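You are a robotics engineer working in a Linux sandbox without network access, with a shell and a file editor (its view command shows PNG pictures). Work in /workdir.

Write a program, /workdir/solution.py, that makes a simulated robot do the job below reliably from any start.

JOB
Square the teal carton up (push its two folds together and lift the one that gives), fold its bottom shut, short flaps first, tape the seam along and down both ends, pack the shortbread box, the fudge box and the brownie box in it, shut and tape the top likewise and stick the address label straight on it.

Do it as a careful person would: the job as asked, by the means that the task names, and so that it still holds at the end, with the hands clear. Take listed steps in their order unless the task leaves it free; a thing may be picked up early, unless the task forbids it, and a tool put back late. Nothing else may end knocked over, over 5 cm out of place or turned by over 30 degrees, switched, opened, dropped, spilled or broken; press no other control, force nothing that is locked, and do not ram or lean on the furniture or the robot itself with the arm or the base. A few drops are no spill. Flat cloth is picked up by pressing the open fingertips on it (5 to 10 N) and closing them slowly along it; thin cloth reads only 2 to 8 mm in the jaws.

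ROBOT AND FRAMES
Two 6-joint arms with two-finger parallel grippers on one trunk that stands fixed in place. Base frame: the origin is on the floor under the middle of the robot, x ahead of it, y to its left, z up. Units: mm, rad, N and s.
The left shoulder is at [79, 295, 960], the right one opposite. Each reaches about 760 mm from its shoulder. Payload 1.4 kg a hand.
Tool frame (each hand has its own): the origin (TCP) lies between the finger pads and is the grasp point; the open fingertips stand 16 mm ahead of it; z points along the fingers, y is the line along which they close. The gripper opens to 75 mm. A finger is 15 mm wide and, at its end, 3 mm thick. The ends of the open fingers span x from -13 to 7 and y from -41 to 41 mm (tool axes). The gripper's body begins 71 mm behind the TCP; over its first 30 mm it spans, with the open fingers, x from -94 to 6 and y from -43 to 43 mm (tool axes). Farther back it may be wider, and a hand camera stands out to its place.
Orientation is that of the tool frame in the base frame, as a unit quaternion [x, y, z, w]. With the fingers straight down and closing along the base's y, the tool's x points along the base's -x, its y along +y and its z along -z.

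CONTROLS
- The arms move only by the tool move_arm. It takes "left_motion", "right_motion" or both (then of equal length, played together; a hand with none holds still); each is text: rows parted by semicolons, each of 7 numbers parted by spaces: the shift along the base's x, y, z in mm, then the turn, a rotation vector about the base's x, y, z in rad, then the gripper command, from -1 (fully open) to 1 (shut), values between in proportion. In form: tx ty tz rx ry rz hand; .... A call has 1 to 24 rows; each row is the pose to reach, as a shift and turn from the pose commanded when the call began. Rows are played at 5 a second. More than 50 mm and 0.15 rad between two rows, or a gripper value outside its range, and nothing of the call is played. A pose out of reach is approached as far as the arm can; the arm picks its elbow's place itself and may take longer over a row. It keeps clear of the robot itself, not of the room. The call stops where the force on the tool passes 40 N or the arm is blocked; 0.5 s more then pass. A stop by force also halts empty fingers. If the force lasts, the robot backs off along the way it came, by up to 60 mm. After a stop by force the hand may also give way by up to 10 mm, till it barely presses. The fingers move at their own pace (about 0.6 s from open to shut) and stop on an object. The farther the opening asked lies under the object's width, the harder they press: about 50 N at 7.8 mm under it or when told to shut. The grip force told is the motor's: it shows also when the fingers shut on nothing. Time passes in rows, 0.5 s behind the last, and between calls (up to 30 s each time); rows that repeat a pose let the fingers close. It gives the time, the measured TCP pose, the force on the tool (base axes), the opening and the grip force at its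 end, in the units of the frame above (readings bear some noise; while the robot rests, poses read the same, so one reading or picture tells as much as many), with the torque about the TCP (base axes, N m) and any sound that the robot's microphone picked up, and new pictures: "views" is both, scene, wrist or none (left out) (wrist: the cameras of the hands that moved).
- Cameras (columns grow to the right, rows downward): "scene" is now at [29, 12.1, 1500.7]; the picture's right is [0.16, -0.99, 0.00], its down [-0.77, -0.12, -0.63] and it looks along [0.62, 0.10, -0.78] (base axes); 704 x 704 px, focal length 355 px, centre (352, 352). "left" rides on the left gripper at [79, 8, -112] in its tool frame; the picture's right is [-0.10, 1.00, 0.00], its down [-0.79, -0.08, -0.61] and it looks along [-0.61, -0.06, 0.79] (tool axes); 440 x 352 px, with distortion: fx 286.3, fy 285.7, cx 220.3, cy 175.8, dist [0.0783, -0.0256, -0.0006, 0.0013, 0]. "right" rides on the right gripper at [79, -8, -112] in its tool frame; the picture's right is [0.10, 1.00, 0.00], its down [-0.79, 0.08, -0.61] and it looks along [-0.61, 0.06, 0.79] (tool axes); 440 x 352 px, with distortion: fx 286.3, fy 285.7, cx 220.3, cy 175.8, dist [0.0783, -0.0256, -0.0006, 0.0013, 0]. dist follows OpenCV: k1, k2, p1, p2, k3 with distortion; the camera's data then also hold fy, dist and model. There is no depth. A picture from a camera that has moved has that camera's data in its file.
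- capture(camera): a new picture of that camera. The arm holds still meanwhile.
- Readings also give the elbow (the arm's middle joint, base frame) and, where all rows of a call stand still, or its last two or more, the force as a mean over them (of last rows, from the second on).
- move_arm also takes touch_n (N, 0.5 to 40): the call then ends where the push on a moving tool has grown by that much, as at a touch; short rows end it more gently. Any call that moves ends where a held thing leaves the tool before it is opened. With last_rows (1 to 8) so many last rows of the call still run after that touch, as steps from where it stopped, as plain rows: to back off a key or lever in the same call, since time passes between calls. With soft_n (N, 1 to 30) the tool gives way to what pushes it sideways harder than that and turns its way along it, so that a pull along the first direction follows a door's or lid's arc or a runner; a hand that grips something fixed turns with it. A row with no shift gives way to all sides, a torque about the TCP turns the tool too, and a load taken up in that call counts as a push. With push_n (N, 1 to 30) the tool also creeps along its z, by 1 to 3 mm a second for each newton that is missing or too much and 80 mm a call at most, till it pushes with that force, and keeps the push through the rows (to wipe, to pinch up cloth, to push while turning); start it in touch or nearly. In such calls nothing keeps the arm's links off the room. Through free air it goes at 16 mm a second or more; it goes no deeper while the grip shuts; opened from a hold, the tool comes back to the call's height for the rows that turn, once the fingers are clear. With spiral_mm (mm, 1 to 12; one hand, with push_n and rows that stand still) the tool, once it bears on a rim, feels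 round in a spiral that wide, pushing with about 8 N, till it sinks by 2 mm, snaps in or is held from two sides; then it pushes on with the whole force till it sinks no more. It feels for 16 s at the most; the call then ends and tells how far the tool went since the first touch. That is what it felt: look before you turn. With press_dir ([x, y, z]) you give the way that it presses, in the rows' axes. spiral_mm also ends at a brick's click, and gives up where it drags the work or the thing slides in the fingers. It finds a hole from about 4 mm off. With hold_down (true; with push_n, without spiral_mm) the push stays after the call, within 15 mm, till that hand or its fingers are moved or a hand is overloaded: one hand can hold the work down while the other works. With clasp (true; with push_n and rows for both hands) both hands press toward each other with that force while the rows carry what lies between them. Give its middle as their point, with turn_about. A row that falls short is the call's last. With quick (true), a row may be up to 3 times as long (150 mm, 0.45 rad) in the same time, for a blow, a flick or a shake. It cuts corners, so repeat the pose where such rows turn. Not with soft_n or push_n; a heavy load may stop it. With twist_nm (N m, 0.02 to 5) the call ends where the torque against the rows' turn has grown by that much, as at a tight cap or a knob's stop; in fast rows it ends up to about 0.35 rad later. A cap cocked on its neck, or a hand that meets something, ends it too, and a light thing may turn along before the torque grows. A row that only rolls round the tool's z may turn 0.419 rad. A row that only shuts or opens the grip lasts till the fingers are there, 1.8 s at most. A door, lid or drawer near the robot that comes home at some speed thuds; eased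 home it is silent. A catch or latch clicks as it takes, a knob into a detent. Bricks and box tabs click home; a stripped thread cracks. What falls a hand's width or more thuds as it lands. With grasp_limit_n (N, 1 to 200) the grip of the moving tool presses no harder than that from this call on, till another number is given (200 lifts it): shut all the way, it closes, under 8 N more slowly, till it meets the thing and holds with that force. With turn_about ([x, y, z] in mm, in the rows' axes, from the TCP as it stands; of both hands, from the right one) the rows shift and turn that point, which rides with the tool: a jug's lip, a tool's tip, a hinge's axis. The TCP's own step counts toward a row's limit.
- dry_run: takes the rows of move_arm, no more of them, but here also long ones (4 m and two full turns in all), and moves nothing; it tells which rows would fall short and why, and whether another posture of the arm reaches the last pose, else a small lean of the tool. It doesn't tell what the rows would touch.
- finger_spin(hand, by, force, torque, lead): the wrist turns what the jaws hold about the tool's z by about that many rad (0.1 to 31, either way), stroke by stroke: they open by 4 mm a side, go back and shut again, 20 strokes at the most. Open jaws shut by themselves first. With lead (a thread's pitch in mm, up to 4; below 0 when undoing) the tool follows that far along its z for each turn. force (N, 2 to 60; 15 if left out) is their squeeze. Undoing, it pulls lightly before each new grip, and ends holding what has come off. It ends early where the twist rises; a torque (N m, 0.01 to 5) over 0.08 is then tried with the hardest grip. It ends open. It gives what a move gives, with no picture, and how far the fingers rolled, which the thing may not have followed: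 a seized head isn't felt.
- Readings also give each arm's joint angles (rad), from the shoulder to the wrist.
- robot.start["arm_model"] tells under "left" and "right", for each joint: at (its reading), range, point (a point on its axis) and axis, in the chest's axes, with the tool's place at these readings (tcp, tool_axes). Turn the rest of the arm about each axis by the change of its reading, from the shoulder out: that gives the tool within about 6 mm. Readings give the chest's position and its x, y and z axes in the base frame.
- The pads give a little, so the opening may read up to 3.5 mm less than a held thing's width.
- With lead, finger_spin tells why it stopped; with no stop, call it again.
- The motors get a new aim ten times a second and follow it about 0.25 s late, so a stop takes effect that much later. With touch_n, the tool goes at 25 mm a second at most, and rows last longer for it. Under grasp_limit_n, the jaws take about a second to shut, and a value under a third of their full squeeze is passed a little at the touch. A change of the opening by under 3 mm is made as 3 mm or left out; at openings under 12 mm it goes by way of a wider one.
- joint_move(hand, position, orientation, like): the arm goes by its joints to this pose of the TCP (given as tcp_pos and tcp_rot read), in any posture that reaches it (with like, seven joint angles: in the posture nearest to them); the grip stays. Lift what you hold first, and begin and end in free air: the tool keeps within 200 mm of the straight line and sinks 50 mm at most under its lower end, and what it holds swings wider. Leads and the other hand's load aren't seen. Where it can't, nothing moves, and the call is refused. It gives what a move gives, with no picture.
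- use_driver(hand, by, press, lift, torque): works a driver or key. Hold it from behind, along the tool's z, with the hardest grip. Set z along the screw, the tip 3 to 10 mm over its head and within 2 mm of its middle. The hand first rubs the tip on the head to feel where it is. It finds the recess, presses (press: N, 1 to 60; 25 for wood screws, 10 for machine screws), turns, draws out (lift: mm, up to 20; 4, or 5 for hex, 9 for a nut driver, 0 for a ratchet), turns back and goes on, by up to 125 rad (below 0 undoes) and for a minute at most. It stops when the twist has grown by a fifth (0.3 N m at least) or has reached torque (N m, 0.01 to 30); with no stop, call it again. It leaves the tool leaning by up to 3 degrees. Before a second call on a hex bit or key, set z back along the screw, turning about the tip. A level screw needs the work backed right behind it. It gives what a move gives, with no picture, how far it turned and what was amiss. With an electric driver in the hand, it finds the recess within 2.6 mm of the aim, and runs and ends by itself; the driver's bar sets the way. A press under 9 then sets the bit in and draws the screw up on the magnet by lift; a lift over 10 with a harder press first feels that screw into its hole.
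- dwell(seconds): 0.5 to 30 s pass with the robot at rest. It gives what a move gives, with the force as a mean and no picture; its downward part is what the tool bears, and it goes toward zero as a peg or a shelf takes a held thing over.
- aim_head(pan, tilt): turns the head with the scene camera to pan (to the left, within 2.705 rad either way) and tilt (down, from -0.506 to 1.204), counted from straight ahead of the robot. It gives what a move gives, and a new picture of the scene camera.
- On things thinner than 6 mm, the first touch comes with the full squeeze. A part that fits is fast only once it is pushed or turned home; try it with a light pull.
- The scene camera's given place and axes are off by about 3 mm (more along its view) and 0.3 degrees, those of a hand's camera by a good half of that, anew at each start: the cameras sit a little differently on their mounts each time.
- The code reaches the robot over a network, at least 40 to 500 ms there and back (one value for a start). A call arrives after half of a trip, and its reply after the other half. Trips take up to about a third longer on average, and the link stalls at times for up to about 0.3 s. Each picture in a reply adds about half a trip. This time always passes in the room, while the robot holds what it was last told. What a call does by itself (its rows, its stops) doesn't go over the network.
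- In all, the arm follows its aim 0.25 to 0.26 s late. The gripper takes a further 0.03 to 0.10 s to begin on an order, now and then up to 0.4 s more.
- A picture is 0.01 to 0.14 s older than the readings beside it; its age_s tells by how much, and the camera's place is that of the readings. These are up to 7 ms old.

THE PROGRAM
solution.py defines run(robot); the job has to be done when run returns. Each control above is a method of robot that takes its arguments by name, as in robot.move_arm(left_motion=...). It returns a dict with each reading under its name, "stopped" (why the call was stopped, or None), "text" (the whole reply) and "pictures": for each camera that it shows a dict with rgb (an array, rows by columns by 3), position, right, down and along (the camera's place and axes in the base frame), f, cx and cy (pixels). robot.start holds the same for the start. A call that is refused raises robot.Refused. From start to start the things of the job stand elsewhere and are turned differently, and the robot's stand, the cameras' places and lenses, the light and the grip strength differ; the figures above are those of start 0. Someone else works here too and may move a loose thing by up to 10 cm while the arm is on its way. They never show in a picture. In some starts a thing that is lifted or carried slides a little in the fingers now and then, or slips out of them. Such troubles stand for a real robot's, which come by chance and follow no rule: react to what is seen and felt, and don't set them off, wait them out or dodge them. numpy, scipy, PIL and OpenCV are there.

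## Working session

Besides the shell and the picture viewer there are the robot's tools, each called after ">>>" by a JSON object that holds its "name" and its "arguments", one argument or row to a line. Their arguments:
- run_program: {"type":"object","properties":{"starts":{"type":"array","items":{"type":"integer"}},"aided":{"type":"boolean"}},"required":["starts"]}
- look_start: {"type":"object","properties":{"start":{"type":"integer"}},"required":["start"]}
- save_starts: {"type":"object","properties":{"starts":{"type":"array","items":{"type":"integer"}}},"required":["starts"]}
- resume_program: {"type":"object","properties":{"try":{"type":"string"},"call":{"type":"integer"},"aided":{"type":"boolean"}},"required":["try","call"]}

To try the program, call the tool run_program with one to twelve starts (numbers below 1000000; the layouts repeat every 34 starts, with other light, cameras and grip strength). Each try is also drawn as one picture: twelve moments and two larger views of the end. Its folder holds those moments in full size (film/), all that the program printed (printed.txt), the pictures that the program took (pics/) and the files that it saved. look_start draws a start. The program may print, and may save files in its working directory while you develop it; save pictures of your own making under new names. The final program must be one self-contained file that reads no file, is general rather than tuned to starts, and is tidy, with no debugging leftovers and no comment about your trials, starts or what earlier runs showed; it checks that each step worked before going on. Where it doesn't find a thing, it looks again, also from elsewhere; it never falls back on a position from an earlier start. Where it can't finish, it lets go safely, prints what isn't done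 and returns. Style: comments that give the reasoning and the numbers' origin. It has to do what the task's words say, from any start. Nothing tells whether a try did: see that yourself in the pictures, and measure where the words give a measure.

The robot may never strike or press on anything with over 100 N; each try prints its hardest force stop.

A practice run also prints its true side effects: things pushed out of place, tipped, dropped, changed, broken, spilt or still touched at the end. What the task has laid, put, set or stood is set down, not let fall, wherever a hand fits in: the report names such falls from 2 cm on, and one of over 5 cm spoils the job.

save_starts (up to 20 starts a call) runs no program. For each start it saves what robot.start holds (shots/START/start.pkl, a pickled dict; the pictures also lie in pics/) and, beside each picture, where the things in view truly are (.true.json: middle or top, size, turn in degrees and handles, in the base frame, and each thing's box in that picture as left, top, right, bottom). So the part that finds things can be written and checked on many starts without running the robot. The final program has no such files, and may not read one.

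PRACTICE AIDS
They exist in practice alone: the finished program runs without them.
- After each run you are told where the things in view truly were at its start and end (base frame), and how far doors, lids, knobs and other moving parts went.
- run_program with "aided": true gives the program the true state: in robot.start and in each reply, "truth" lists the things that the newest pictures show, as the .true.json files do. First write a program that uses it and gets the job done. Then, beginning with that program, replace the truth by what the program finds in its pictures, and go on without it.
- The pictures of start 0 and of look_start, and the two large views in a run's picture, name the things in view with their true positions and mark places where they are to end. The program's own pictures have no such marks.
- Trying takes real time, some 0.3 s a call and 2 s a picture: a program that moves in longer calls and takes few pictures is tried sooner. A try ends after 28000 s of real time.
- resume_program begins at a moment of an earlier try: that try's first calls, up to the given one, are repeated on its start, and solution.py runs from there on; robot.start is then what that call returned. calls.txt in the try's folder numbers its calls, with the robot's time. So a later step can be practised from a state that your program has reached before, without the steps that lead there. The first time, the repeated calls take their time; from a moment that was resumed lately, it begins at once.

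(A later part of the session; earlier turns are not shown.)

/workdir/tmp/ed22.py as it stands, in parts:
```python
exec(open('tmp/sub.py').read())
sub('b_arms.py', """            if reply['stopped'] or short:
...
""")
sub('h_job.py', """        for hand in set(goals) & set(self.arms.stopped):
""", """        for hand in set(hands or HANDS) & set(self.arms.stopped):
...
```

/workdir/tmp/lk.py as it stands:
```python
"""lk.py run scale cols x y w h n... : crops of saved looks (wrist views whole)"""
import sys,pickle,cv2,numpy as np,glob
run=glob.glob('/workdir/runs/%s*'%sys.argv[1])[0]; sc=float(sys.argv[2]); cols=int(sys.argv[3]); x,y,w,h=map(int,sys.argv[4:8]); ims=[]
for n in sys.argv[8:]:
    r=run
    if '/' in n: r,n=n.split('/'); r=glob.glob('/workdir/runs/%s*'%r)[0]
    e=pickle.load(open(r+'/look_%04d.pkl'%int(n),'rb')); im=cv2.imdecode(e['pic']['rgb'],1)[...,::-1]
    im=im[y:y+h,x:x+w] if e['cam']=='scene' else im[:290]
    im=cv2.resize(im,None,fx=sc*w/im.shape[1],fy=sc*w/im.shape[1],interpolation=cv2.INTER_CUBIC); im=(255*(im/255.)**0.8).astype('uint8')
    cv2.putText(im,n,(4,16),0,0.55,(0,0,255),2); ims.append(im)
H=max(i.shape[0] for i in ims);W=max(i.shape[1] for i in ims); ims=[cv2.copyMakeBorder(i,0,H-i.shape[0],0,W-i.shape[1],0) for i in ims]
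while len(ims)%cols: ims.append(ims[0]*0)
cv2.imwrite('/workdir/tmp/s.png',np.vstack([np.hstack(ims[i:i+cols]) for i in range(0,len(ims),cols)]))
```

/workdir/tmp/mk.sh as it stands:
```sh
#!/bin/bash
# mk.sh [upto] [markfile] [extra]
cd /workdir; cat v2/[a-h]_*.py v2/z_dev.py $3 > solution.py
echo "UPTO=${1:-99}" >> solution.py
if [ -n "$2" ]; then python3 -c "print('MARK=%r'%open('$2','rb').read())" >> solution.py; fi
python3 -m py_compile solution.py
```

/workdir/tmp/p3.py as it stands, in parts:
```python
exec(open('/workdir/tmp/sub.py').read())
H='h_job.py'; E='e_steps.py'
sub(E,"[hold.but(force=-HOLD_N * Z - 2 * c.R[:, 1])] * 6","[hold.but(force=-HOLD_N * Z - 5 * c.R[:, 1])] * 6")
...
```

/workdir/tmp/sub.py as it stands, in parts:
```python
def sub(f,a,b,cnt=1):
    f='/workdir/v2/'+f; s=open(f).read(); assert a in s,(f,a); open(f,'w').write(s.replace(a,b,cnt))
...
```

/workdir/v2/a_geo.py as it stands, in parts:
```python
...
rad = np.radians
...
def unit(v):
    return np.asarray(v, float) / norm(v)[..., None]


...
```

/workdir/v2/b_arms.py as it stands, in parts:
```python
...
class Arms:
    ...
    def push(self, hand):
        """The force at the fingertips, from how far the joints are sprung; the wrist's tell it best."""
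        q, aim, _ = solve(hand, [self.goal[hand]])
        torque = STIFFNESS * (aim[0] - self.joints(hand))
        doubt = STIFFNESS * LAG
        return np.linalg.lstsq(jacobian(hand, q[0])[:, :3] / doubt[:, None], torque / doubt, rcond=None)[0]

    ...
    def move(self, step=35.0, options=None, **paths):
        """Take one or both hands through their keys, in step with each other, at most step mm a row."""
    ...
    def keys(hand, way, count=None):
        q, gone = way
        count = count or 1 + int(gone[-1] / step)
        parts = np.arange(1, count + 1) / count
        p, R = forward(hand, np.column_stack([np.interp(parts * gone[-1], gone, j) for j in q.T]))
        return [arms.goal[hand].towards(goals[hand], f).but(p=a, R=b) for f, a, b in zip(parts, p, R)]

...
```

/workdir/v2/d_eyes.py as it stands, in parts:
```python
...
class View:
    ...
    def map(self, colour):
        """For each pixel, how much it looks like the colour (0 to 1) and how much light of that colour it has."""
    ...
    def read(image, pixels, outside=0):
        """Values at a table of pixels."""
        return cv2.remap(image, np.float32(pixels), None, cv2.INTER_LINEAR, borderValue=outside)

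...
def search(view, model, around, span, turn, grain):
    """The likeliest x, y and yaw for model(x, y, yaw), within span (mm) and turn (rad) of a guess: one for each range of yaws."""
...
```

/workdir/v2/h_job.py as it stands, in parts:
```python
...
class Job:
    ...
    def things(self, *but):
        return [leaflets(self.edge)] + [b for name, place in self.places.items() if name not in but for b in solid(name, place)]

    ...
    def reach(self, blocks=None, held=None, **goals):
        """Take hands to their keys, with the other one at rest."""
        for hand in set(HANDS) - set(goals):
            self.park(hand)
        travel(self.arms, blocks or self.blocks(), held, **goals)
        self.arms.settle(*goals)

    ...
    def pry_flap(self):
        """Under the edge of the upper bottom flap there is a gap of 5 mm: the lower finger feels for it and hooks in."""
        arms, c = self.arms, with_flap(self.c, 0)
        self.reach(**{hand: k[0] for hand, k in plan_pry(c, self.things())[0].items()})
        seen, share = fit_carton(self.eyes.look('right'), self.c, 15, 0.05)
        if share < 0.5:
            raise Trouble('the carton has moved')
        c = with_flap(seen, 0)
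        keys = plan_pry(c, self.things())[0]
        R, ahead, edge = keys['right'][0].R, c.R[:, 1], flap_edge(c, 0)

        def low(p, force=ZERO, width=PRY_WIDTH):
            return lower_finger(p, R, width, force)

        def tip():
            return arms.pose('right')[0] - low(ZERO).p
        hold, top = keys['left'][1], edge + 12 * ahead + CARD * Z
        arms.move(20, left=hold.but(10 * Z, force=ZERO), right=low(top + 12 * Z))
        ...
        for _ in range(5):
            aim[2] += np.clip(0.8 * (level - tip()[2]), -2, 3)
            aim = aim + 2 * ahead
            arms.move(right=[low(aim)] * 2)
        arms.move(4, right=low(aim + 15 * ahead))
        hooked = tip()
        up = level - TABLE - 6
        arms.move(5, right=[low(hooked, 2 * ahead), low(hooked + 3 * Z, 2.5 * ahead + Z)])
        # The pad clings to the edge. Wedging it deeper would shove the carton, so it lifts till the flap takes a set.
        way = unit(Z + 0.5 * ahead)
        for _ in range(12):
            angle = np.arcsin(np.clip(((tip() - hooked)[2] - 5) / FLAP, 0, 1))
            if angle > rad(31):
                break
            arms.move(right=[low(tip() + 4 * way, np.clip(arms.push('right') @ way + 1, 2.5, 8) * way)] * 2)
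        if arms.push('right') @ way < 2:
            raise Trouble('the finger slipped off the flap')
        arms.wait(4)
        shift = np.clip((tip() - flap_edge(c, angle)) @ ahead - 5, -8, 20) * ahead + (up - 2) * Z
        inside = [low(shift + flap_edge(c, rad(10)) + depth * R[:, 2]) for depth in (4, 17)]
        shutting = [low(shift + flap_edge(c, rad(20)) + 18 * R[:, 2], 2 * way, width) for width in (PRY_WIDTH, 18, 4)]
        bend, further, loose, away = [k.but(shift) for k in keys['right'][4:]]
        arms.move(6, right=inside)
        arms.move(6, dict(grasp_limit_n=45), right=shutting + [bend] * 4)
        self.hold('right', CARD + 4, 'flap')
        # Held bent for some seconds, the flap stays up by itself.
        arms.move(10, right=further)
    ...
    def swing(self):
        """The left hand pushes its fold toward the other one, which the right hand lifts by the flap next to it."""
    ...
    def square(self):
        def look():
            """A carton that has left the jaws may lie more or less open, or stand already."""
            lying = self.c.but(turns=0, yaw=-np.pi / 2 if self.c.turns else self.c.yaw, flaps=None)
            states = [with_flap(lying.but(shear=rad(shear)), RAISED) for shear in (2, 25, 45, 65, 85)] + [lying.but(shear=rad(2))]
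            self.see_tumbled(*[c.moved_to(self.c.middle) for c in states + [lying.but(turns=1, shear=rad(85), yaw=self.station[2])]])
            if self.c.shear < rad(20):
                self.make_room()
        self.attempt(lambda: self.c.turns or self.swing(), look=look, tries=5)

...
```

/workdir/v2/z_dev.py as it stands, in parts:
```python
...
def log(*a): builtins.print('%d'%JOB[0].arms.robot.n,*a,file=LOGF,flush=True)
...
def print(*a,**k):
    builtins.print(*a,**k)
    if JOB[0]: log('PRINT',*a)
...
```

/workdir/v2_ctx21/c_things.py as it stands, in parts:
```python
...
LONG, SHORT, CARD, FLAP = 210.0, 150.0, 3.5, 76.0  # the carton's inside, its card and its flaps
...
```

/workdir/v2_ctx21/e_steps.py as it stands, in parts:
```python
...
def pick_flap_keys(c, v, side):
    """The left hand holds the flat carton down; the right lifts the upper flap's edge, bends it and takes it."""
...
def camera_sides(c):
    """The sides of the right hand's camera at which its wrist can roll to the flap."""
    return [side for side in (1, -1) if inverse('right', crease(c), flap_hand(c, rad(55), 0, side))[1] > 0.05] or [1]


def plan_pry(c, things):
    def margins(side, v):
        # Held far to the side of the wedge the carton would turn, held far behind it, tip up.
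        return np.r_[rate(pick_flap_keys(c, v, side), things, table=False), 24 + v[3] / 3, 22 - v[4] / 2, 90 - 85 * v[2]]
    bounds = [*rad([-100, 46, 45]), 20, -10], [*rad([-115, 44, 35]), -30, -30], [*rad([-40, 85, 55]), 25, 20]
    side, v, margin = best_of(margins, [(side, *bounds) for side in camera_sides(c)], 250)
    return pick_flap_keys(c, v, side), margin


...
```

```bash
cd /workdir && cat > tmp/prytab.py <<'EOF'
import re,sys,glob
for f in sorted(glob.glob('runs/%s_start*/log.txt'%sys.argv[1])):
    out=None
    for l in open(f):
        if 'PRY_FLAP' in l:
            if out: print(out)
            out=f.split('start')[1][:3]+' '
        m=re.search(r'^(\d+) +m(\d+) aim \[(.*?)\] tip \[(.*?)\] dip (\d+) push (\S+) F (\S+)',l)
        if m and out:
            n=int(m[2]); t=[float(x) for x in m[4].split()]
            if n==2: out+='dip%s top%.0f |'%(m[5],t[2])
            if 8<=n<=17:
                fl=re.findall(r"'(?:back|front) bottom flap', (\S+),",l)
                out+=' %.0f,%.0f'%(t[1],t[2])+('(%.0f)'%-min(map(float,fl)) if fl and n>9 else '')+('#'+m[1] if n==9 else '')
        if 'slipped off' in l and out: out+=' SLIP'
    print(out)
EOF
python3 tmp/prytab.py 124; python3 tmp/lk.py 124_start186 1 3 0 0 440 352 140 145 149 217 222 226
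```

```text
175 dip46 top4 | -7,-2 1,-4#166 1,2(3) 2,7 3,12(10) 2,15 2,17 2,20(14) 4,24 6,30 SLIP
175 dip45 top4 | -3,-3 2,-4#206 6,4(7) 8,9 9,14(14) 10,17 9,20 9,23(20) 8,25 9,28 SLIP
175 dip45 top4 | -9,-3 5,-2#248 7,5(10) 8,11 10,16(18) 10,20 9,22 8,25(22) 10,28 12,32
180 dip48 top3 | -6,-3 4,-5#122 5,2(3) 6,7 7,11(10) 8,17 10,21 13,27(22) 19,37 29,50
183 dip54 top2 | -6,-5 3,-5#143 4,-1(2) 4,2 4,4(5) 4,7 5,10 7,14(12) 7,15 9,19
186 dip54 top1 | -2,-4 7,-5#140 8,-1(2) 8,3 9,8(8) 7,10 6,13 23,30(0) 48,54 SLIP
186 dip53 top2 | -1,-6 4,-7#178 5,-3(1) 5,1 6,4(7) 7,9 8,13 5,14(12) 22,30 46,55 SLIP
186 dip49 top2 | -2,-4 6,-6#217 8,1(2) 9,5 8,8(8) 11,11 21,21 36,37(30) 55,58 34,-2
187 dip51 top2 | -6,-6 4,-5#124 6,-2(0) 6,0 6,3(4) 7,6 13,14 15,20(15) 16,24 18,28
195 
195 
195 
195 
195 
204 dip45 top4 | -5,-4 5,-4#129 6,-0(0) 7,4 7,6(6) 7,9 8,13 9,14(11) 10,17 12,20
205 dip46 top4 | -6,-4 5,-5#145 6,-1(2) 7,2 8,6(6) 10,10 14,15 20,23(19) 32,38 45,55
210 dip44 top7 | -6,-1 5,-1#217 5,3(2) 6,7 6,9(7) 6,11 7,13 7,14(10) 8,16 10,20
215 dip50 top4 | -5,-2 2,-4#120 2,-1(1) 3,3 3,6(6) 4,9 4,12 4,15(12) 5,18 6,21
216 dip51 top3 | -7,-4 1,-5#183 3,-1(0) 3,5 4,9(7) 4,12 4,14 6,18(14) 9,23 16,32
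224 dip51 top2 | -5,-4 4,-5#122 4,-2(0) 4,1 5,5(6) 6,8 6,11 7,14(13) 9,19 11,24
```

View /workdir/tmp/s.png

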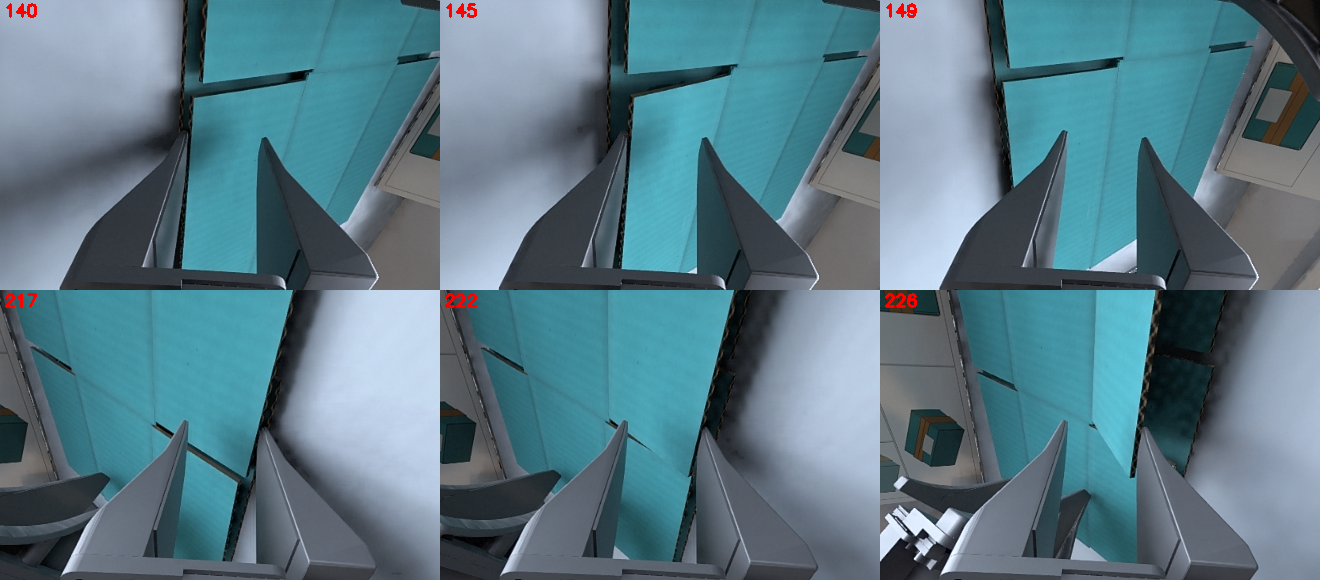

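```bash
cd /workdir && sed -n '/PRY_FLAP/,$p' runs/124_start175/log.txt | grep -E 'PRY|  m(9|1[0-9]|20) |PRINT|carton 30' | cut -c1-215 | sed 's/bottom flap//g; s/  */ /g; s/LF [-0-9,]* *//; s/aim \[[^]]*\]//' | head -44
```

```text
151 PRY_FLAP
166 m9  tip [-1.2 1.2 -3.9] dip 47 push 2,10,-10 F 1,-9,6 LOOK true edge -2,10,0 flap [('front ', -0.0, 742.0), ('back ', 0.0, 751.0)]
168 m10  tip [-3.4 1.4 1.9] dip 46 push 0,6,-2 F 3,0,-4 LOOK true edge -2,10,0 flap [('front ', -0.0, 742.0), ('back ', -2.9, 753.0)]
169 m11  tip [-3.5 1.9 7.1] dip 47 push 0,6,-2 F 3,-1,-6 
171 m12  tip [-2.9 2.6 11.6] dip 47 push 0,5,-1 F 1,-2,-6 LOOK true edge -2,10,0 flap [('front ', -0.0, 742.0), ('back ', -9.6, 757.0)]
172 m13  tip [-2.2 2.4 14.9] dip 47 push 0,5,-2 F -1,-1,-9 
173 m14  tip [-2. 1.9 17.1] dip 47 push 0,3,1 F -2,-1,-7 
175 m15  tip [-1.6 2.1 20. ] dip 47 push 0,4,2 F -2,-1,-8 LOOK true edge -2,10,0 flap [('front ', -0.0, 742.0), ('back ', -14.5, 760.0)]
176 m16  tip [-1.5 3.7 24.5] dip 47 push 0,4,3 F -2,0,-10 
177 m17  tip [-2.2 5.6 29.6] dip 47 push 0,5,2 F 1,-3,-8 
178 m18  tip [-12.5 22.4 49.1] dip 43 push 1,4,0 F -1,0,-4 
178 PRINT trying again: the finger slipped off the flap
191 carton 30 1.00 474,-205 y-92 t0 s2 f0,0,0,0 true 484,-199 y-92 t0 s2 f0,0,0,0
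191 PRY_FLAP
206 m9  tip [-0.8 2. -4.2] dip 46 push 2,10,-9 F 0,-11,10 LOOK true edge -1,11,0 flap [('front ', -0.0, 742.0), ('back ', -4.2, 754.0)]
208 m10  tip [-2.2 5.7 3.8] dip 45 push 0,5,-3 F 0,-1,-3 LOOK true edge -1,11,0 flap [('front ', 0.0, 742.0), ('back ', -6.7, 755.0)]
209 m11  tip [-1.6 7.8 9.3] dip 45 push 0,3,-1 F -1,-4,-6 
211 m12  tip [-2.2 9. 14.2] dip 46 push 1,6,-3 F 0,-4,-6 LOOK true edge -1,12,0 flap [('front ', 0.0, 742.0), ('back ', -13.7, 760.0)]
212 m13  tip [-2.5 9.5 17.1] dip 46 push 1,5,-1 F 0,-3,-8 
213 m14  tip [-2.3 9.3 19.7] dip 46 push 1,5,-2 F 1,-3,-7 
215 m15  tip [-2.4 9. 22.8] dip 46 push 1,5,-2 F 0,-2,-7 LOOK true edge -1,12,0 flap [('front ', 0.0, 742.0), ('back ', -19.5, 764.0)]
216 m16  tip [-2. 8.3 25.3] dip 46 push 0,5,-1 F 0,-1,-8 
217 m17  tip [-2.5 8.9 27.6] dip 46 push 1,4,-1 F -2,1,-8 
218 m18  tip [-2.4 7.6 29.9] dip 46 push 1,5,-1 F 0,-1,-8 
219 m19  tip [-2.9 7.2 32.9] dip 46 push 1,6,-2 F 1,0,-6 
220 m20  tip [-9.5 17.3 47.3] dip 43 push 1,4,-3 F 1,0,-3 
220 PRINT trying again: the finger slipped off the flap
233 carton 30 1.00 476,-204 y-91 t0 s2 f0,0,0,0 true 487,-198 y-91 t0 s2 f0,0,0,0
233 PRY_FLAP
248 m9  tip [ 1.3 5.3 -2.5] dip 47 push 0,3,-2 F 2,-3,3 LOOK true edge -2,8,0 flap [('front ', 0.0, 742.0), ('back ', -5.3, 754.0)]
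250 m10  tip [-0.4 7.3 4.6] dip 46 push 1,4,-2 F -2,2,-6 LOOK true edge -2,8,0 flap [('front ', 0.0, 742.0), ('back ', -9.8, 757.0)]
251 m11  tip [ 0.3 8.5 11.2] dip 46 push 0,3,0 F 2,-1,-6 
253 m12  tip [ 1.1 9.6 16.5] dip 46 push 0,2,0 F -1,-3,-7 LOOK true edge -2,8,0 flap [('front ', 0.0, 742.0), ('back ', -17.6, 762.0)]
254 m13  tip [ 0.3 9.7 20.1] dip 46 push 1,3,0 F 0,-3,-8 
255 m14  tip [ 0.8 9. 22.4] dip 47 push 0,2,1 F 1,-2,-7 
257 m15  tip [ 1.2 8.4 24.9] dip 47 push 0,2,3 F -3,0,-8 LOOK true edge -2,8,0 flap [('back ', -22.2, 765.0), ('front ', 0.0, 742.0)]
258 m16  tip [ 1. 9.7 28. ] dip 47 push 0,2,4 F -2,0,-8 
259 m17  tip [ 1.5 12.1 31.9] dip 46 push 0,1,5 F 2,-3,-8 
260 m18  tip [ 1.8 15.9 38.3] dip 46 push 0,3,4 F -1,-2,-8 
261 m19  tip [ 2.3 21.4 46.4] dip 45 push 0,3,4 F 0,-1,-11 
263 m20  tip [-0. 14.5 -0.8] dip 47 push 1,3,-3 F 0,-5,5 
271 carton 30 1.00 476,-205 y-91 t0 s2 f0,0,-33,0 true 488,-199 y-91 t0 s2 f0,0,-32,0
271 carton 30 0.95 476,-205 y-91 t0 s2 f0,0,-19,0 true 488,-199 y-91 t0 s2 f0,0,-32,0
271 PRINT 1:75 2:151 3:271
```

```bash
cd /workdir && cat > tmp/ed23.py <<'EOF'
exec(open('tmp/sub.py').read())
sub('e_steps.py', """def plan_pry(c, things):
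""", """def plan_pry(c, things, sides=None):
""")
sub('e_steps.py', """[(side, *bounds) for side in camera_sides(c)], 250)
    return pick_flap_keys(c, v, side), margin
""", """[(side, *bounds) for side in sides or camera_sides(c)], 250)
    return pick_flap_keys(c, v, side), margin, side
""")
sub('h_job.py', """        self.reach(**{hand: k[0] for hand, k in plan_pry(c, self.things())[0].items()})
""", """        keys, _, side = plan_pry(c, self.things())
        self.reach(**{hand: k[0] for hand, k in keys.items()})
""")
sub('h_job.py', """        keys = plan_pry(c, self.things())[0]
""", """        keys = plan_pry(c, self.things(), [side])[0]
""")
sub('h_job.py', """        # The pad clings to the edge. Wedging it deeper would shove the carton, so it lifts till the flap takes a set.
        way = unit(Z + 0.5 * ahead)
        for _ in range(12):
            angle = np.arcsin(np.clip(((tip() - hooked)[2] - 5) / FLAP, 0, 1))
            if angle > rad(31):
                break
            arms.move(right=[low(tip() + 4 * way, np.clip(arms.push('right') @ way + 1, 2.5, 8) * way)] * 2)
""", """        # The pad clings to the edge. Wedging it deeper would shove the carton, so it lifts till the flap takes a set.
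        # The edge recedes by about a quarter of its rise; a finger that doesn't follow is sliding off, and pushes harder.
        way, harder = unit(Z + 0.5 * ahead), 0.5
        for _ in range(12):
            before = tip()
            angle = np.arcsin(np.clip(((before - hooked)[2] - 5) / FLAP, 0, 1))
            if angle > rad(31):
                break
            arms.move(right=[low(before + 4 * way, np.clip(arms.push('right') @ way + 1, 2.5, 8) * way + harder * ahead)] * 2)
            harder = np.clip(harder + 0.5 * (tip() - before) @ (Z / 4 - ahead), 0, 3)
""")
sub('h_job.py', "self.swing(), look=look, tries=5)", "self.swing(), look=look, tries=7)")
EOF
python3 tmp/ed23.py; grep -n "plan_pry" v2/*.py tmp/sweep.py | cut -c1-170; W=150 tmp/lg.sh 124_start210 97 202 'carton [0-9]\|  fit' | head -50
```

```text
v2/e_steps.py:129:def plan_pry(c, things, sides=None):
v2/h_job.py:253:            found.append((min(plan_swing(with_flap(flat, RAISED), things)[2].min(), plan_pry(flat, things)[1].min() - 3), flat))
v2/h_job.py:374:        keys, _, side = plan_pry(c, self.things())
v2/h_job.py:380:        keys = plan_pry(c, self.things(), [side])[0]
v2/z_dev.py:94:for nm,pick in dict(plan_pry=lambda r:I(r[1]),plan_slide=lambda r:I(r[1]),plan_swing=lambda r:(I(np.degrees(r[0][:5])),r[1],I(r[2])),plan_pivot=lambda r:I(
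tmp/sweep.py:35:spy('plan_pry',lambda r,a:mn(r[1])); spy('plan_swing',lambda r,a:mn(r[2])); spy('plan_bend',lambda r,a:mn(r[2])); spy('plan_short',lambda r,a:mn(r[1])); s
tmp/sweep.py:63:        keys=plan_pry(s.c,s.things())[0]; s.reach(**{h:k[0] for h,k in keys.items()}); s.arms.move(**{h:k[1:] for h,k in keys.items()}); s.c=with_flap(s.c
97    plan_swing ('-68,46,28,50,-15', 1, '82,29,37,26,88,60,70,56,42,80,52,43,60,61,99,35,75,50')
97    plan_pry 55,58,30,37,27,84,24,21,19,20
97 ===== 1 make room 262.6
97 PIVOT_GUN
97    plan_pivot 50,76,81,125,35
99 again right tape gun 529,-531,5 true 510,-528,769,5
99    plan_pivot 48,76,81,125,35
101   hold tape gun 21.8
104 RELAY shortbread box
104    plan_relay (83, 'left', -1, [-3.13, -0.2, 0.0, 0.0], '358,106,759')
108 again left shortbread box 458,38,-95 true 453,44,759,-94,0
110   hold shortbread box 49.3
111   hold shortbread box 49.3
113   hold shortbread box 49.3
115 again left shortbread box 355,109,-20 true 350,111,759,-19,0
117 SLIDE_FLAT
117    plan_slide 52,59,73,93,40,102,86,29,39
130 RELAY brownie box
130    plan_relay None
130 DRAW_NEARER brownie box
130    plan_rake ('right', array([-0.02,  0.73]), '33,12,48,106,22,29')
132 again right brownie box 687,-121,90 true 660,-120,758,-90,0
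141 locate brownie box 633,-123,89 true 626,-121,758,-90,0
141 RELAY brownie box
141    plan_relay (42, 'right', -1, [-14.95, -0.87, -0.38, 0.08], '338,-514,758')
143 again right brownie box 647,-113,88 true 626,-121,758,-90,0
145   hold brownie box 0.0
145 PRINT trying again: the brownie box is not in the jaws
145 LET_GO
156 locate brownie box 635,-143,93 true 623,-137,758,-86,0
156 RELAY brownie box
156    plan_relay None
156 DRAW_NEARER brownie box
156    plan_rake ('right', array([-0.03,  0.87]), '45,36,64,106,26,29')
158 again right brownie box 641,-139,94 true 623,-137,758,-86,0
167 locate brownie box 595,-150,93 true 586,-142,758,-87,0
167 RELAY brownie box
167    plan_relay (41, 'right', -1, [-13.33, -0.7, -0.38, 0.08], '338,-514,758')
169 again right brownie box 601,-138,92 true 586,-142,758,-87,0
171   hold brownie box 0.0
171 PRINT trying again: the brownie box is not in the jaws
171 LET_GO
182 locate brownie box 597,-144,92 true 588,-137,758,-87,0
182 RELAY brownie box
182    plan_relay (42, 'right', -1, [-13.33, -0.7, -0.38, 0.08], '338,-514,758')
184 again right brownie box 603,-129,92 true 588,-137,758,-87,0
186   hold brownie box 55.2
187   hold brownie box 51.2
189   hold brownie box 51.2
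191 again right brownie box 324,-524,40 true 322,-523,758,-139,0
```

```bash
cd /workdir && cp -r v2 v2_ctx22 && sed -e '/^def _swing/,$d' -e 's/if P\[.n.\] in(2,8,9,10,12,15):/if False:/' tmp/xpry.py > tmp/xpry2.py && tmp/mk.sh 99 "" tmp/xpry2.py && export OMP_NUM_THREADS=1 && timeout 400 python3 tmp/sweep.py full 25 2>&1 | tail -5 | cut -c1-400
```

```text
25 e246 y-155 475,-135 ['475,-210,-90 gun 466,-538>396,-538,35 gap 51'] | bR>276,-458:45 slid31 | | | | upril21 43,-39,24 | pack2 sR>416,-358:90 pack-6 fL>356,102:91 | bend9 | | | pres24 | ok 1163s/67s
```

>>> {"name": "run_program", "arguments": {
  "starts": [238,239,244,249,250,258,206,211,218,225,229,233],
  "aided": true
}}

```text
start 238: the program ran to its end; ended at 333 s after 126 calls; force stops 0; side effects: none; picture: runs/125_start238/film.png
truly, at the start (base frame, mm): teal carton middle [486.0, -29.0, 742.0], turned -80.0 degrees; shortbread box middle [407.0, 251.0, 759.0], turned 3.0 degrees; teal carton inside top [442.0, -37.0, 818.0], turned -80.0 degrees; fudge box middle [555.0, 188.0, 756.0], turned -115.0 degrees; brownie box middle [649.0, 81.0, 758.0], turned 11.0 degrees; address label middle [687.0, 233.0, 815.0], turned -115.0 degrees; teal carton front bottom flap middle [398.0, -45.0, 742.0], turned to 0.0 degrees (shut 90.0, open 0.0); teal carton left bottom flap middle [397.0, -15.0, 748.0], turned to 0.0 degrees (shut 90.0, open 0.0); teal carton back bottom flap middle [425.0, -193.0, 751.0], turned to 0.0 degrees (shut 90.0, open 0.0); teal carton left wall middle [480.0, 0.0, 748.0], turned to 2.0 degrees (shut 90.0, open 0.0); teal carton back wall middle [512.0, -177.0, 751.0], turned to 178.0 degrees (shut 90.0, open 0.0); peppermint stick middle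 [451.0, 408.0, 772.0], turned 0.0 degrees; swirl lollipop middle [498.0, 408.0, 779.0], turned -90.0 degrees; teal carton left top flap middle [564.0, 15.0, 748.0], turned to 0.0 degrees (shut 90.0, open 0.0); teal carton front top flap middle [573.0, -14.0, 742.0], turned to 0.0 degrees (shut 90.0, open 0.0); swirl lollipop middle [498.0, 468.0, 779.0], turned -90.0 degrees
truly, at the end (base frame, mm): teal carton middle [495.0, -60.0, 742.0], turned -93.0 degrees; shortbread box middle [407.0, 251.0, 759.0], turned 3.0 degrees; teal carton inside top [450.0, -58.0, 818.0], turned -93.0 degrees; fudge box middle [555.0, 188.0, 756.0], turned -115.0 degrees; brownie box middle [407.0, 129.0, 758.0], turned -19.0 degrees; address label middle [687.0, 233.0, 815.0], turned -115.0 degrees; teal carton left wall middle [497.0, -30.0, 748.0], turned to 2.0 degrees (shut 90.0, open 0.0); teal carton left top flap middle [581.0, -35.0, 748.0], turned to 0.0 degrees (shut 90.0, open 0.0); teal carton back bottom flap middle [398.0, -205.0, 751.0], turned to 0.0 degrees (shut 90.0, open 0.0); teal carton left bottom flap middle [412.0, -26.0, 748.0], turned to 0.0 degrees (shut 90.0, open 0.0); teal carton front top flap middle [584.0, -65.0, 742.0], turned to 0.0 degrees (shut 90.0, open 0.0); teal carton front bottom flap middle [406.0, -56.0, 742.0], turned to 0.0 degrees (shut 90.0, open 0.0); teal carton back wall middle [487.0, -210.0, 751.0], turned to 178.0 degrees (shut 90.0, open 0.0); teal carton back top flap middle [576.0, -215.0, 751.0], turned to 0.0 degrees (shut 90.0, open 0.0); red tape gun middle [474.0, -447.0, 769.0], turned 52.0 degrees; carton leaflet middle [824.0, -126.0, 873.0], turned -92.0 degrees
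truly, parts that move: teal carton front bottom flap turns from 90 (shut) to 0 (open) degrees: 0 at the start, 0 to 0 on the way, 0 at the end; teal carton left bottom flap turns from 90 (shut) to 0 (open) degrees: 0 at the start, 0 to 0 on the way, 0 at the end; teal carton back bottom flap turns from 90 (shut) to 0 (open) degrees: 0 at the start, 0 to 0 on the way, 0 at the end; teal carton left wall turns from 90 (shut) to 0 (open) degrees: 2 at the start, 2 to 2 on the way, 2 at the end; teal carton back wall turns from 90 (shut) to 0 (open) degrees: 178 at the start, 178 to 178 on the way, 178 at the end; teal carton left top flap turns from 90 (shut) to 0 (open) degrees: 0 at the start, 0 to 0 on the way, 0 at the end; teal carton front top flap turns from 90 (shut) to 0 (open) degrees: 0 at the start, 0 to 0 on the way, 0 at the end; teal carton back top flap turns from 90 (shut) to 0 (open) degrees: 0 at the start, 0 to 0 on the way, 0 at the end
trying again: the brownie box is not in the jaws
TROUBLE TypeError('pry_plan() takes 3 positional arguments but 4 were given') [('square', 2378), ('swing', 2341), ('pry_flap', 2284)]
1:81 2:122

start 239: the program ran to its end; ended at 377 s after 134 calls; force stops 0; side effects: none; picture: runs/125_start239/film.png
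truly, at the start (base frame, mm): teal carton middle [386.0, -149.0, 742.0], turned -85.0 degrees; shortbread box middle [458.0, 19.0, 759.0], turned 18.0 degrees; teal carton inside top [341.0, -153.0, 818.0], turned -85.0 degrees; fudge box middle [426.0, 113.0, 756.0], turned -13.0 degrees; brownie box middle [663.0, -52.0, 758.0], turned 94.0 degrees; address label middle [589.0, 118.0, 815.0], turned -94.0 degrees; teal carton back bottom flap middle [310.0, -306.0, 751.0], turned to 0.0 degrees (shut 90.0, open 0.0); teal carton front bottom flap middle [297.0, -156.0, 742.0], turned to 0.0 degrees (shut 90.0, open 0.0); teal carton back wall middle [398.0, -298.0, 751.0], turned to 178.0 degrees (shut 90.0, open 0.0); teal carton left bottom flap middle [299.0, -126.0, 748.0], turned to 0.0 degrees (shut 90.0, open 0.0); teal carton left wall middle [383.0, -119.0, 748.0], turned to 2.0 degrees (shut 90.0, open 0.0); teal carton back top flap middle [487.0, -291.0, 751.0], turned to 0.0 degrees (shut 90.0, open 0.0); teal carton front top flap middle [474.0, -141.0, 742.0], turned to 0.0 degrees (shut 90.0, open 0.0); teal carton left top flap middle [468.0, -112.0, 748.0], turned to 0.0 degrees (shut 90.0, open 0.0); peppermint stick middle [401.0, 308.0, 772.0], turned 0.0 degrees; swirl lollipop middle [448.0, 308.0, 779.0], turned -90.0 degrees
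truly, at the end (base frame, mm): teal carton middle [458.0, -137.0, 742.0], turned -84.0 degrees; shortbread box middle [317.0, 85.0, 759.0], turned -80.0 degrees; teal carton inside top [413.0, -142.0, 818.0], turned -84.0 degrees; fudge box middle [426.0, 113.0, 756.0], turned -13.0 degrees; address label middle [589.0, 118.0, 815.0], turned -94.0 degrees; teal carton left wall middle [455.0, -107.0, 748.0], turned to 2.0 degrees (shut 90.0, open 0.0); teal carton left top flap middle [539.0, -99.0, 748.0], turned to 0.0 degrees (shut 90.0, open 0.0); teal carton back bottom flap middle [384.0, -295.0, 751.0], turned to 0.0 degrees (shut 90.0, open 0.0); teal carton front top flap middle [546.0, -129.0, 742.0], turned to 0.0 degrees (shut 90.0, open 0.0); teal carton front bottom flap middle [369.0, -146.0, 742.0], turned to 0.0 degrees (shut 90.0, open 0.0); teal carton left bottom flap middle [370.0, -116.0, 748.0], turned to 0.0 degrees (shut 90.0, open 0.0); teal carton back wall middle [472.0, -287.0, 751.0], turned to 178.0 degrees (shut 90.0, open 0.0); teal carton back top flap middle [560.0, -278.0, 751.0], turned to 0.0 degrees (shut 90.0, open 0.0); label feeder middle [627.0, 116.0, 777.0], turned -94.0 degrees; red tape gun middle [446.0, -521.0, 769.0], turned 43.0 degrees; carton leaflet middle [820.0, -231.0, 873.0], turned -89.0 degrees
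truly, parts that move: teal carton back bottom flap turns from 90 (shut) to 0 (open) degrees: 0 at the start, 0 to 0 on the way, 0 at the end; teal carton front bottom flap turns from 90 (shut) to 0 (open) degrees: 0 at the start, 0 to 0 on the way, 0 at the end; teal carton back wall turns from 90 (shut) to 0 (open) degrees: 178 at the start, 178 to 178 on the way, 178 at the end; teal carton left bottom flap turns from 90 (shut) to 0 (open) degrees: 0 at the start, 0 to 0 on the way, 0 at the end; teal carton left wall turns from 90 (shut) to 0 (open) degrees: 2 at the start, 2 to 2 on the way, 2 at the end; teal carton back top flap turns from 90 (shut) to 0 (open) degrees: 0 at the start, 0 to 0 on the way, 0 at the end; teal carton front top flap turns from 90 (shut) to 0 (open) degrees: 0 at the start, 0 to 0 on the way, 0 at the end; teal carton left top flap turns from 90 (shut) to 0 (open) degrees: 0 at the start, 0 to 0 on the way, 0 at the end
TROUBLE TypeError('pry_plan() takes 3 positional arguments but 4 were given') [('square', 2378), ('swing', 2341), ('pry_flap', 2284)]
1:79 2:130

start 244: the program ran to its end; ended at 380 s after 141 calls; force stops 0; side effects: none; picture: runs/125_start244/film.png
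truly, at the start (base frame, mm): teal carton middle [475.0, -155.0, 742.0], turned -90.0 degrees; shortbread box middle [370.0, 70.0, 759.0], turned -90.0 degrees; teal carton inside top [430.0, -155.0, 818.0], turned -90.0 degrees; fudge box middle [468.0, 151.0, 756.0], turned 145.0 degrees; brownie box middle [660.0, -120.0, 758.0], turned -90.0 degrees; address label middle [593.0, 95.0, 815.0], turned -90.0 degrees; teal carton front bottom flap middle [386.0, -155.0, 742.0], turned to 0.0 degrees (shut 90.0, open 0.0); teal carton left bottom flap middle [390.0, -125.0, 748.0], turned to 0.0 degrees (shut 90.0, open 0.0); teal carton back bottom flap middle [386.0, -305.0, 751.0], turned to 0.0 degrees (shut 90.0, open 0.0); teal carton left wall middle [475.0, -125.0, 748.0], turned to 2.0 degrees (shut 90.0, open 0.0); teal carton back wall middle [475.0, -305.0, 751.0], turned to 178.0 degrees (shut 90.0, open 0.0); peppermint stick middle [401.0, 308.0, 772.0], turned 0.0 degrees; swirl lollipop middle [448.0, 308.0, 779.0], turned -90.0 degrees; teal carton left top flap middle [560.0, -125.0, 748.0], turned to 0.0 degrees (shut 90.0, open 0.0); teal carton front top flap middle [564.0, -155.0, 742.0], turned to 0.0 degrees (shut 90.0, open 0.0); teal carton back top flap middle [564.0, -305.0, 751.0], turned to 0.0 degrees (shut 90.0, open 0.0)
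truly, at the end (base frame, mm): teal carton middle [471.0, -99.0, 742.0], turned -90.0 degrees; shortbread box middle [353.0, 103.0, 759.0], turned 160.0 degrees; teal carton inside top [426.0, -99.0, 818.0], turned -90.0 degrees; fudge box middle [468.0, 151.0, 756.0], turned 145.0 degrees; teal carton left wall middle [471.0, -69.0, 748.0], turned to 2.0 degrees (shut 90.0, open 0.0); teal carton left top flap middle [556.0, -70.0, 748.0], turned to 0.3 degrees (shut 90.0, open 0.0); teal carton back bottom flap middle [381.0, -249.0, 751.0], turned to 0.0 degrees (shut 90.0, open 0.0); teal carton front top flap middle [559.0, -100.0, 742.0], turned to 0.0 degrees (shut 90.0, open 0.0); teal carton left bottom flap middle [386.0, -69.0, 748.0], turned to 0.0 degrees (shut 90.0, open 0.0); teal carton front bottom flap middle [382.0, -99.0, 742.0], turned to 0.0 degrees (shut 90.0, open 0.0); teal carton back wall middle [470.0, -249.0, 751.0], turned to 178.0 degrees (shut 90.0, open 0.0); teal carton back top flap middle [558.0, -250.0, 751.0], turned to 0.0 degrees (shut 90.0, open 0.0); label feeder middle [631.0, 95.0, 777.0], turned -90.0 degrees; carton leaflet middle [789.0, -180.0, 873.0], turned -90.0 degrees; red tape gun middle [445.0, -505.0, 769.0], turned 44.0 degrees
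truly, parts that move: teal carton front bottom flap turns from 90 (shut) to 0 (open) degrees: 0 at the start, 0 to 0 on the way, 0 at the end; teal carton left bottom flap turns from 90 (shut) to 0 (open) degrees: 0 at the start, 0 to 0 on the way, 0 at the end; teal carton back bottom flap turns from 90 (shut) to 0 (open) degrees: 0 at the start, 0 to 0 on the way, 0 at the end; teal carton left wall turns from 90 (shut) to 0 (open) degrees: 2 at the start, 2 to 2 on the way, 2 at the end; teal carton back wall turns from 90 (shut) to 0 (open) degrees: 178 at the start, 178 to 178 on the way, 178 at the end; teal carton left top flap turns from 90 (shut) to 0 (open) degrees: 0 at the start, 0 to 0.3 on the way, 0.3 at the end; teal carton front top flap turns from 90 (shut) to 0 (open) degrees: 0 at the start, 0 to 0 on the way, 0 at the end; teal carton back top flap turns from 90 (shut) to 0 (open) degrees: 0 at the start, 0 to 0 on the way, 0 at the end
TROUBLE TypeError('pry_plan() takes 3 positional arguments but 4 were given') [('square', 2378), ('swing', 2341), ('pry_flap', 2284)]
1:78 2:137

start 249: the program ran to its end; ended at 334 s after 114 calls; force stops 0; side effects: none; picture: runs/125_start249/film.png
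truly, at the start (base frame, mm): teal carton middle [329.0, -72.0, 742.0], turned -82.0 degrees; shortbread box middle [334.0, 248.0, 759.0], turned 162.0 degrees; teal carton inside top [285.0, -78.0, 818.0], turned -82.0 degrees; fudge box middle [319.0, 116.0, 756.0], turned -28.0 degrees; brownie box middle [558.0, 38.0, 758.0], turned -93.0 degrees; address label middle [509.0, 215.0, 815.0], turned -81.0 degrees; teal carton left bottom flap middle [241.0, -54.0, 748.0], turned to 0.0 degrees (shut 90.0, open 0.0); teal carton front bottom flap middle [242.0, -84.0, 742.0], turned to 0.0 degrees (shut 90.0, open 0.0); teal carton left wall middle [325.0, -42.0, 748.0], turned to 2.0 degrees (shut 90.0, open 0.0); teal carton back bottom flap middle [263.0, -233.0, 751.0], turned to 0.0 degrees (shut 90.0, open 0.0); teal carton left top flap middle [409.0, -29.0, 748.0], turned to 0.0 degrees (shut 90.0, open 0.0); teal carton back wall middle [351.0, -220.0, 751.0], turned to 178.0 degrees (shut 90.0, open 0.0); teal carton front top flap middle [417.0, -59.0, 742.0], turned to 0.0 degrees (shut 90.0, open 0.0); red-dotted tree biscuit middle [455.0, 342.0, 779.0], turned 0.0 degrees; swirl lollipop middle [348.0, 408.0, 779.0], turned -90.0 degrees; peppermint stick middle [301.0, 408.0, 772.0], turned 0.0 degrees
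truly, at the end (base frame, mm): teal carton middle [458.0, -103.0, 742.0], turned -92.0 degrees; fudge box middle [319.0, 116.0, 756.0], turned -28.0 degrees; brownie box middle [431.0, 95.0, 758.0], turned 162.0 degrees; teal carton left wall middle [459.0, -73.0, 748.0], turned to 2.0 degrees (shut 90.0, open 0.0); teal carton left top flap middle [544.0, -76.0, 748.0], turned to 0.0 degrees (shut 90.0, open 0.0); teal carton back bottom flap middle [363.0, -249.0, 751.0], turned to 0.0 degrees (shut 90.0, open 0.0); teal carton front top flap middle [547.0, -106.0, 742.0], turned to 0.0 degrees (shut 90.0, open 0.0); teal carton front bottom flap middle [369.0, -99.0, 742.0], turned to 0.0 degrees (shut 90.0, open 0.0); teal carton left bottom flap middle [375.0, -69.0, 748.0], turned to 0.0 degrees (shut 90.0, open 0.0); teal carton back wall middle [452.0, -252.0, 751.0], turned to 178.0 degrees (shut 90.0, open 0.0); teal carton back top flap middle [541.0, -256.0, 751.0], turned to 0.0 degrees (shut 90.0, open 0.0); carton leaflet middle [700.0, -104.0, 873.0], turned -91.0 degrees
truly, parts that move: teal carton left bottom flap turns from 90 (shut) to 0 (open) degrees: 0 at the start, 0 to 0 on the way, 0 at the end; teal carton front bottom flap turns from 90 (shut) to 0 (open) degrees: 0 at the start, 0 to 0 on the way, 0 at the end; teal carton left wall turns from 90 (shut) to 0 (open) degrees: 2 at the start, 2 to 2 on the way, 2 at the end; teal carton back bottom flap turns from 90 (shut) to 0 (open) degrees: 0 at the start, 0 to 0 on the way, 0 at the end; teal carton left top flap turns from 90 (shut) to 0 (open) degrees: 0 at the start, 0 to 0 on the way, 0 at the end; teal carton back wall turns from 90 (shut) to 0 (open) degrees: 178 at the start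, 178 to 178 on the way, 178 at the end; teal carton front top flap turns from 90 (shut) to 0 (open) degrees: 0 at the start, 0 to 0 on the way, 0 at the end; teal carton back top flap turns from 90 (shut) to 0 (open) degrees: 0 at the start, 0 to 0 on the way, 0 at the end
TROUBLE TypeError('pry_plan() takes 3 positional arguments but 4 were given') [('square', 2378), ('swing', 2341), ('pry_flap', 2284)]
1:83 2:110

start 250: the program ran to its end; ended at 508 s after 176 calls; force stops 0; side effects: none; picture: runs/125_start250/film.png
truly, at the start (base frame, mm): shortbread box middle [413.0, -24.0, 759.0], turned -91.0 degrees; teal carton inside top [450.0, -227.0, 818.0], turned -87.0 degrees; fudge box middle [439.0, 113.0, 756.0], turned -4.0 degrees; brownie box middle [703.0, -229.0, 758.0], turned -94.0 degrees; address label middle [539.0, 20.0, 815.0], turned -102.0 degrees; teal carton left bottom flap middle [408.0, -199.0, 748.0], turned to 0.0 degrees (shut 90.0, open 0.0); teal carton front bottom flap middle [405.0, -229.0, 742.0], turned to 0.0 degrees (shut 90.0, open 0.0); swirl lollipop middle [498.0, 318.0, 779.0], turned -90.0 degrees; teal carton back bottom flap middle [414.0, -379.0, 751.0], turned to 0.0 degrees (shut 90.0, open 0.0); teal carton left wall middle [492.0, -194.0, 748.0], turned to 2.0 degrees (shut 90.0, open 0.0); peppermint stick middle [451.0, 258.0, 772.0], turned 0.0 degrees; swirl lollipop middle [498.0, 258.0, 779.0], turned -90.0 degrees; teal carton back wall middle [503.0, -374.0, 751.0], turned to 178.0 degrees (shut 90.0, open 0.0); teal carton left top flap middle [577.0, -189.0, 748.0], turned to 0.0 degrees (shut 90.0, open 0.0); teal carton front top flap middle [583.0, -219.0, 742.0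], turned to 0.0 degrees (shut 90.0, open 0.0); gingerbread roof middle [605.0, 324.0, 792.0], turned 0.0 degrees
truly, at the end (base frame, mm): teal carton middle [460.0, -202.0, 742.0], turned -72.0 degrees; shortbread box middle [430.0, 39.0, 759.0], turned -18.0 degrees; fudge box middle [439.0, 113.0, 756.0], turned -4.0 degrees; brownie box middle [675.0, -477.0, 758.0], turned 122.0 degrees; address label middle [539.0, 20.0, 815.0], turned -102.0 degrees; teal carton left wall middle [450.0, -173.0, 748.0], turned to 2.0 degrees (shut 90.0, open 0.0); teal carton left bottom flap middle [370.0, -200.0, 748.0], turned to 0.0 degrees (shut 90.0, open 0.0); teal carton front bottom flap middle [376.0, -230.0, 742.0], turned to 0.0 degrees (shut 90.0, open 0.0); teal carton back bottom flap middle [423.0, -372.0, 751.0], turned to 0.0 degrees (shut 90.0, open 0.0); teal carton left top flap middle [531.0, -146.0, 748.0], turned to 0.0 degrees (shut 90.0, open 0.0); teal carton front top flap middle [544.0, -174.0, 742.0], turned to 0.0 degrees (shut 90.0, open 0.0); teal carton back wall middle [507.0, -344.0, 751.0], turned to 178.0 degrees (shut 90.0, open 0.0); teal carton back top flap middle [591.0, -316.0, 751.0], turned to 0.0 degrees (shut 90.0, open 0.0); label feeder middle [577.0, 11.0, 777.0], turned -102.0 degrees; red tape gun middle [470.0, -586.0, 769.0], turned 36.0 degrees; carton leaflet middle [863.0, -220.0, 873.0], turned -87.0 degrees
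truly, parts that move: teal carton left bottom flap turns from 90 (shut) to 0 (open) degrees: 0 at the start, 0 to 0 on the way, 0 at the end; teal carton front bottom flap turns from 90 (shut) to 0 (open) degrees: 0 at the start, 0 to 0 on the way, 0 at the end; teal carton back bottom flap turns from 90 (shut) to 0 (open) degrees: 0 at the start, 0 to 0 on the way, 0 at the end; teal carton left wall turns from 90 (shut) to 0 (open) degrees: 2 at the start, 2 to 2 on the way, 2 at the end; teal carton back wall turns from 90 (shut) to 0 (open) degrees: 178 at the start, 178 to 178 on the way, 178 at the end; teal carton left top flap turns from 90 (shut) to 0 (open) degrees: 0 at the start, 0 to 0 on the way, 0 at the end; teal carton front top flap turns from 90 (shut) to 0 (open) degrees: 0 at the start, 0 to 0 on the way, 0 at the end; teal carton back top flap turns from 90 (shut) to 0 (open) degrees: 0 at the start, 0 to 0 on the way, 0 at the end
TROUBLE TypeError('pry_plan() takes 3 positional arguments but 4 were given') [('square', 2378), ('swing', 2341), ('pry_flap', 2284)]
1:85 2:172

start 258: the program ran to its end; ended at 328 s after 117 calls; force stops 0; side effects: none; picture: runs/125_start258/film.png
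truly, at the start (base frame, mm): teal carton middle [350.0, -118.0, 742.0], turned -96.0 degrees; shortbread box middle [348.0, 76.0, 759.0], turned -161.0 degrees; teal carton inside top [305.0, -113.0, 818.0], turned -96.0 degrees; fudge box middle [281.0, 189.0, 756.0], turned -161.0 degrees; brownie box middle [550.0, -100.0, 758.0], turned -84.0 degrees; address label middle [505.0, 171.0, 815.0], turned -94.0 degrees; teal carton back wall middle [335.0, -267.0, 751.0], turned to 178.0 degrees (shut 90.0, open 0.0); teal carton back bottom flap middle [246.0, -258.0, 751.0], turned to 0.0 degrees (shut 90.0, open 0.0); teal carton back top flap middle [423.0, -276.0, 751.0], turned to 0.0 degrees (shut 90.0, open 0.0); teal carton left wall middle [353.0, -88.0, 748.0], turned to 2.0 degrees (shut 90.0, open 0.0); teal carton front bottom flap middle [261.0, -109.0, 742.0], turned to 0.0 degrees (shut 90.0, open 0.0); teal carton front top flap middle [438.0, -127.0, 742.0], turned to 0.0 degrees (shut 90.0, open 0.0); teal carton left bottom flap middle [268.0, -79.0, 748.0], turned to 0.0 degrees (shut 90.0, open 0.0); teal carton left top flap middle [437.0, -96.0, 748.0], turned to 0.0 degrees (shut 90.0, open 0.0); label feeder middle [543.0, 168.0, 777.0], turned -94.0 degrees; red-dotted tree biscuit middle [455.0, 292.0, 779.0], turned 0.0 degrees
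truly, at the end (base frame, mm): teal carton middle [459.0, -110.0, 742.0], turned -90.0 degrees; shortbread box middle [348.0, 76.0, 759.0], turned -161.0 degrees; brownie box middle [279.0, -426.0, 758.0], turned 81.0 degrees; teal carton left wall middle [459.0, -80.0, 748.0], turned to 2.0 degrees (shut 90.0, open 0.0); teal carton left top flap middle [544.0, -80.0, 748.0], turned to 0.0 degrees (shut 90.0, open 0.0); teal carton front top flap middle [547.0, -110.0, 742.0], turned to 0.0 degrees (shut 90.0, open 0.0); teal carton back bottom flap middle [369.0, -260.0, 751.0], turned to 0.0 degrees (shut 90.0, open 0.0); teal carton left bottom flap middle [374.0, -80.0, 748.0], turned to 0.0 degrees (shut 90.0, open 0.0); teal carton front bottom flap middle [370.0, -110.0, 742.0], turned to 0.0 degrees (shut 90.0, open 0.0); teal carton back wall middle [458.0, -260.0, 751.0], turned to 178.0 degrees (shut 90.0, open 0.0); teal carton back top flap middle [547.0, -260.0, 751.0], turned to 0.0 degrees (shut 90.0, open 0.0); carton leaflet middle [694.0, -135.0, 873.0], turned -90.0 degrees
truly, parts that move: teal carton back wall turns from 90 (shut) to 0 (open) degrees: 178 at the start, 178 to 178 on the way, 178 at the end; teal carton back bottom flap turns from 90 (shut) to 0 (open) degrees: 0 at the start, 0 to 0 on the way, 0 at the end; teal carton back top flap turns from 90 (shut) to 0 (open) degrees: 0 at the start, 0 to 0 on the way, 0 at the end; teal carton left wall turns from 90 (shut) to 0 (open) degrees: 2 at the start, 2 to 2 on the way, 2 at the end; teal carton front bottom flap turns from 90 (shut) to 0 (open) degrees: 0 at the start, 0 to 0 on the way, 0 at the end; teal carton front top flap turns from 90 (shut) to 0 (open) degrees: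 0 at the start, 0 to 0 on the way, 0 at the end; teal carton left bottom flap turns from 90 (shut) to 0 (open) degrees: 0 at the start, 0 to 0 on the way, 0 at the end; teal carton left top flap turns from 90 (shut) to 0 (open) degrees: 0 at the start, 0 to 0 on the way, 0 at the end
TROUBLE TypeError('pry_plan() takes 3 positional arguments but 4 were given') [('square', 2378), ('swing', 2341), ('pry_flap', 2284)]
1:81 2:113

start 206: the program ran to its end; ended at 399 s after 146 calls; force stops 0; side effects: none; picture: runs/125_start206/film.png
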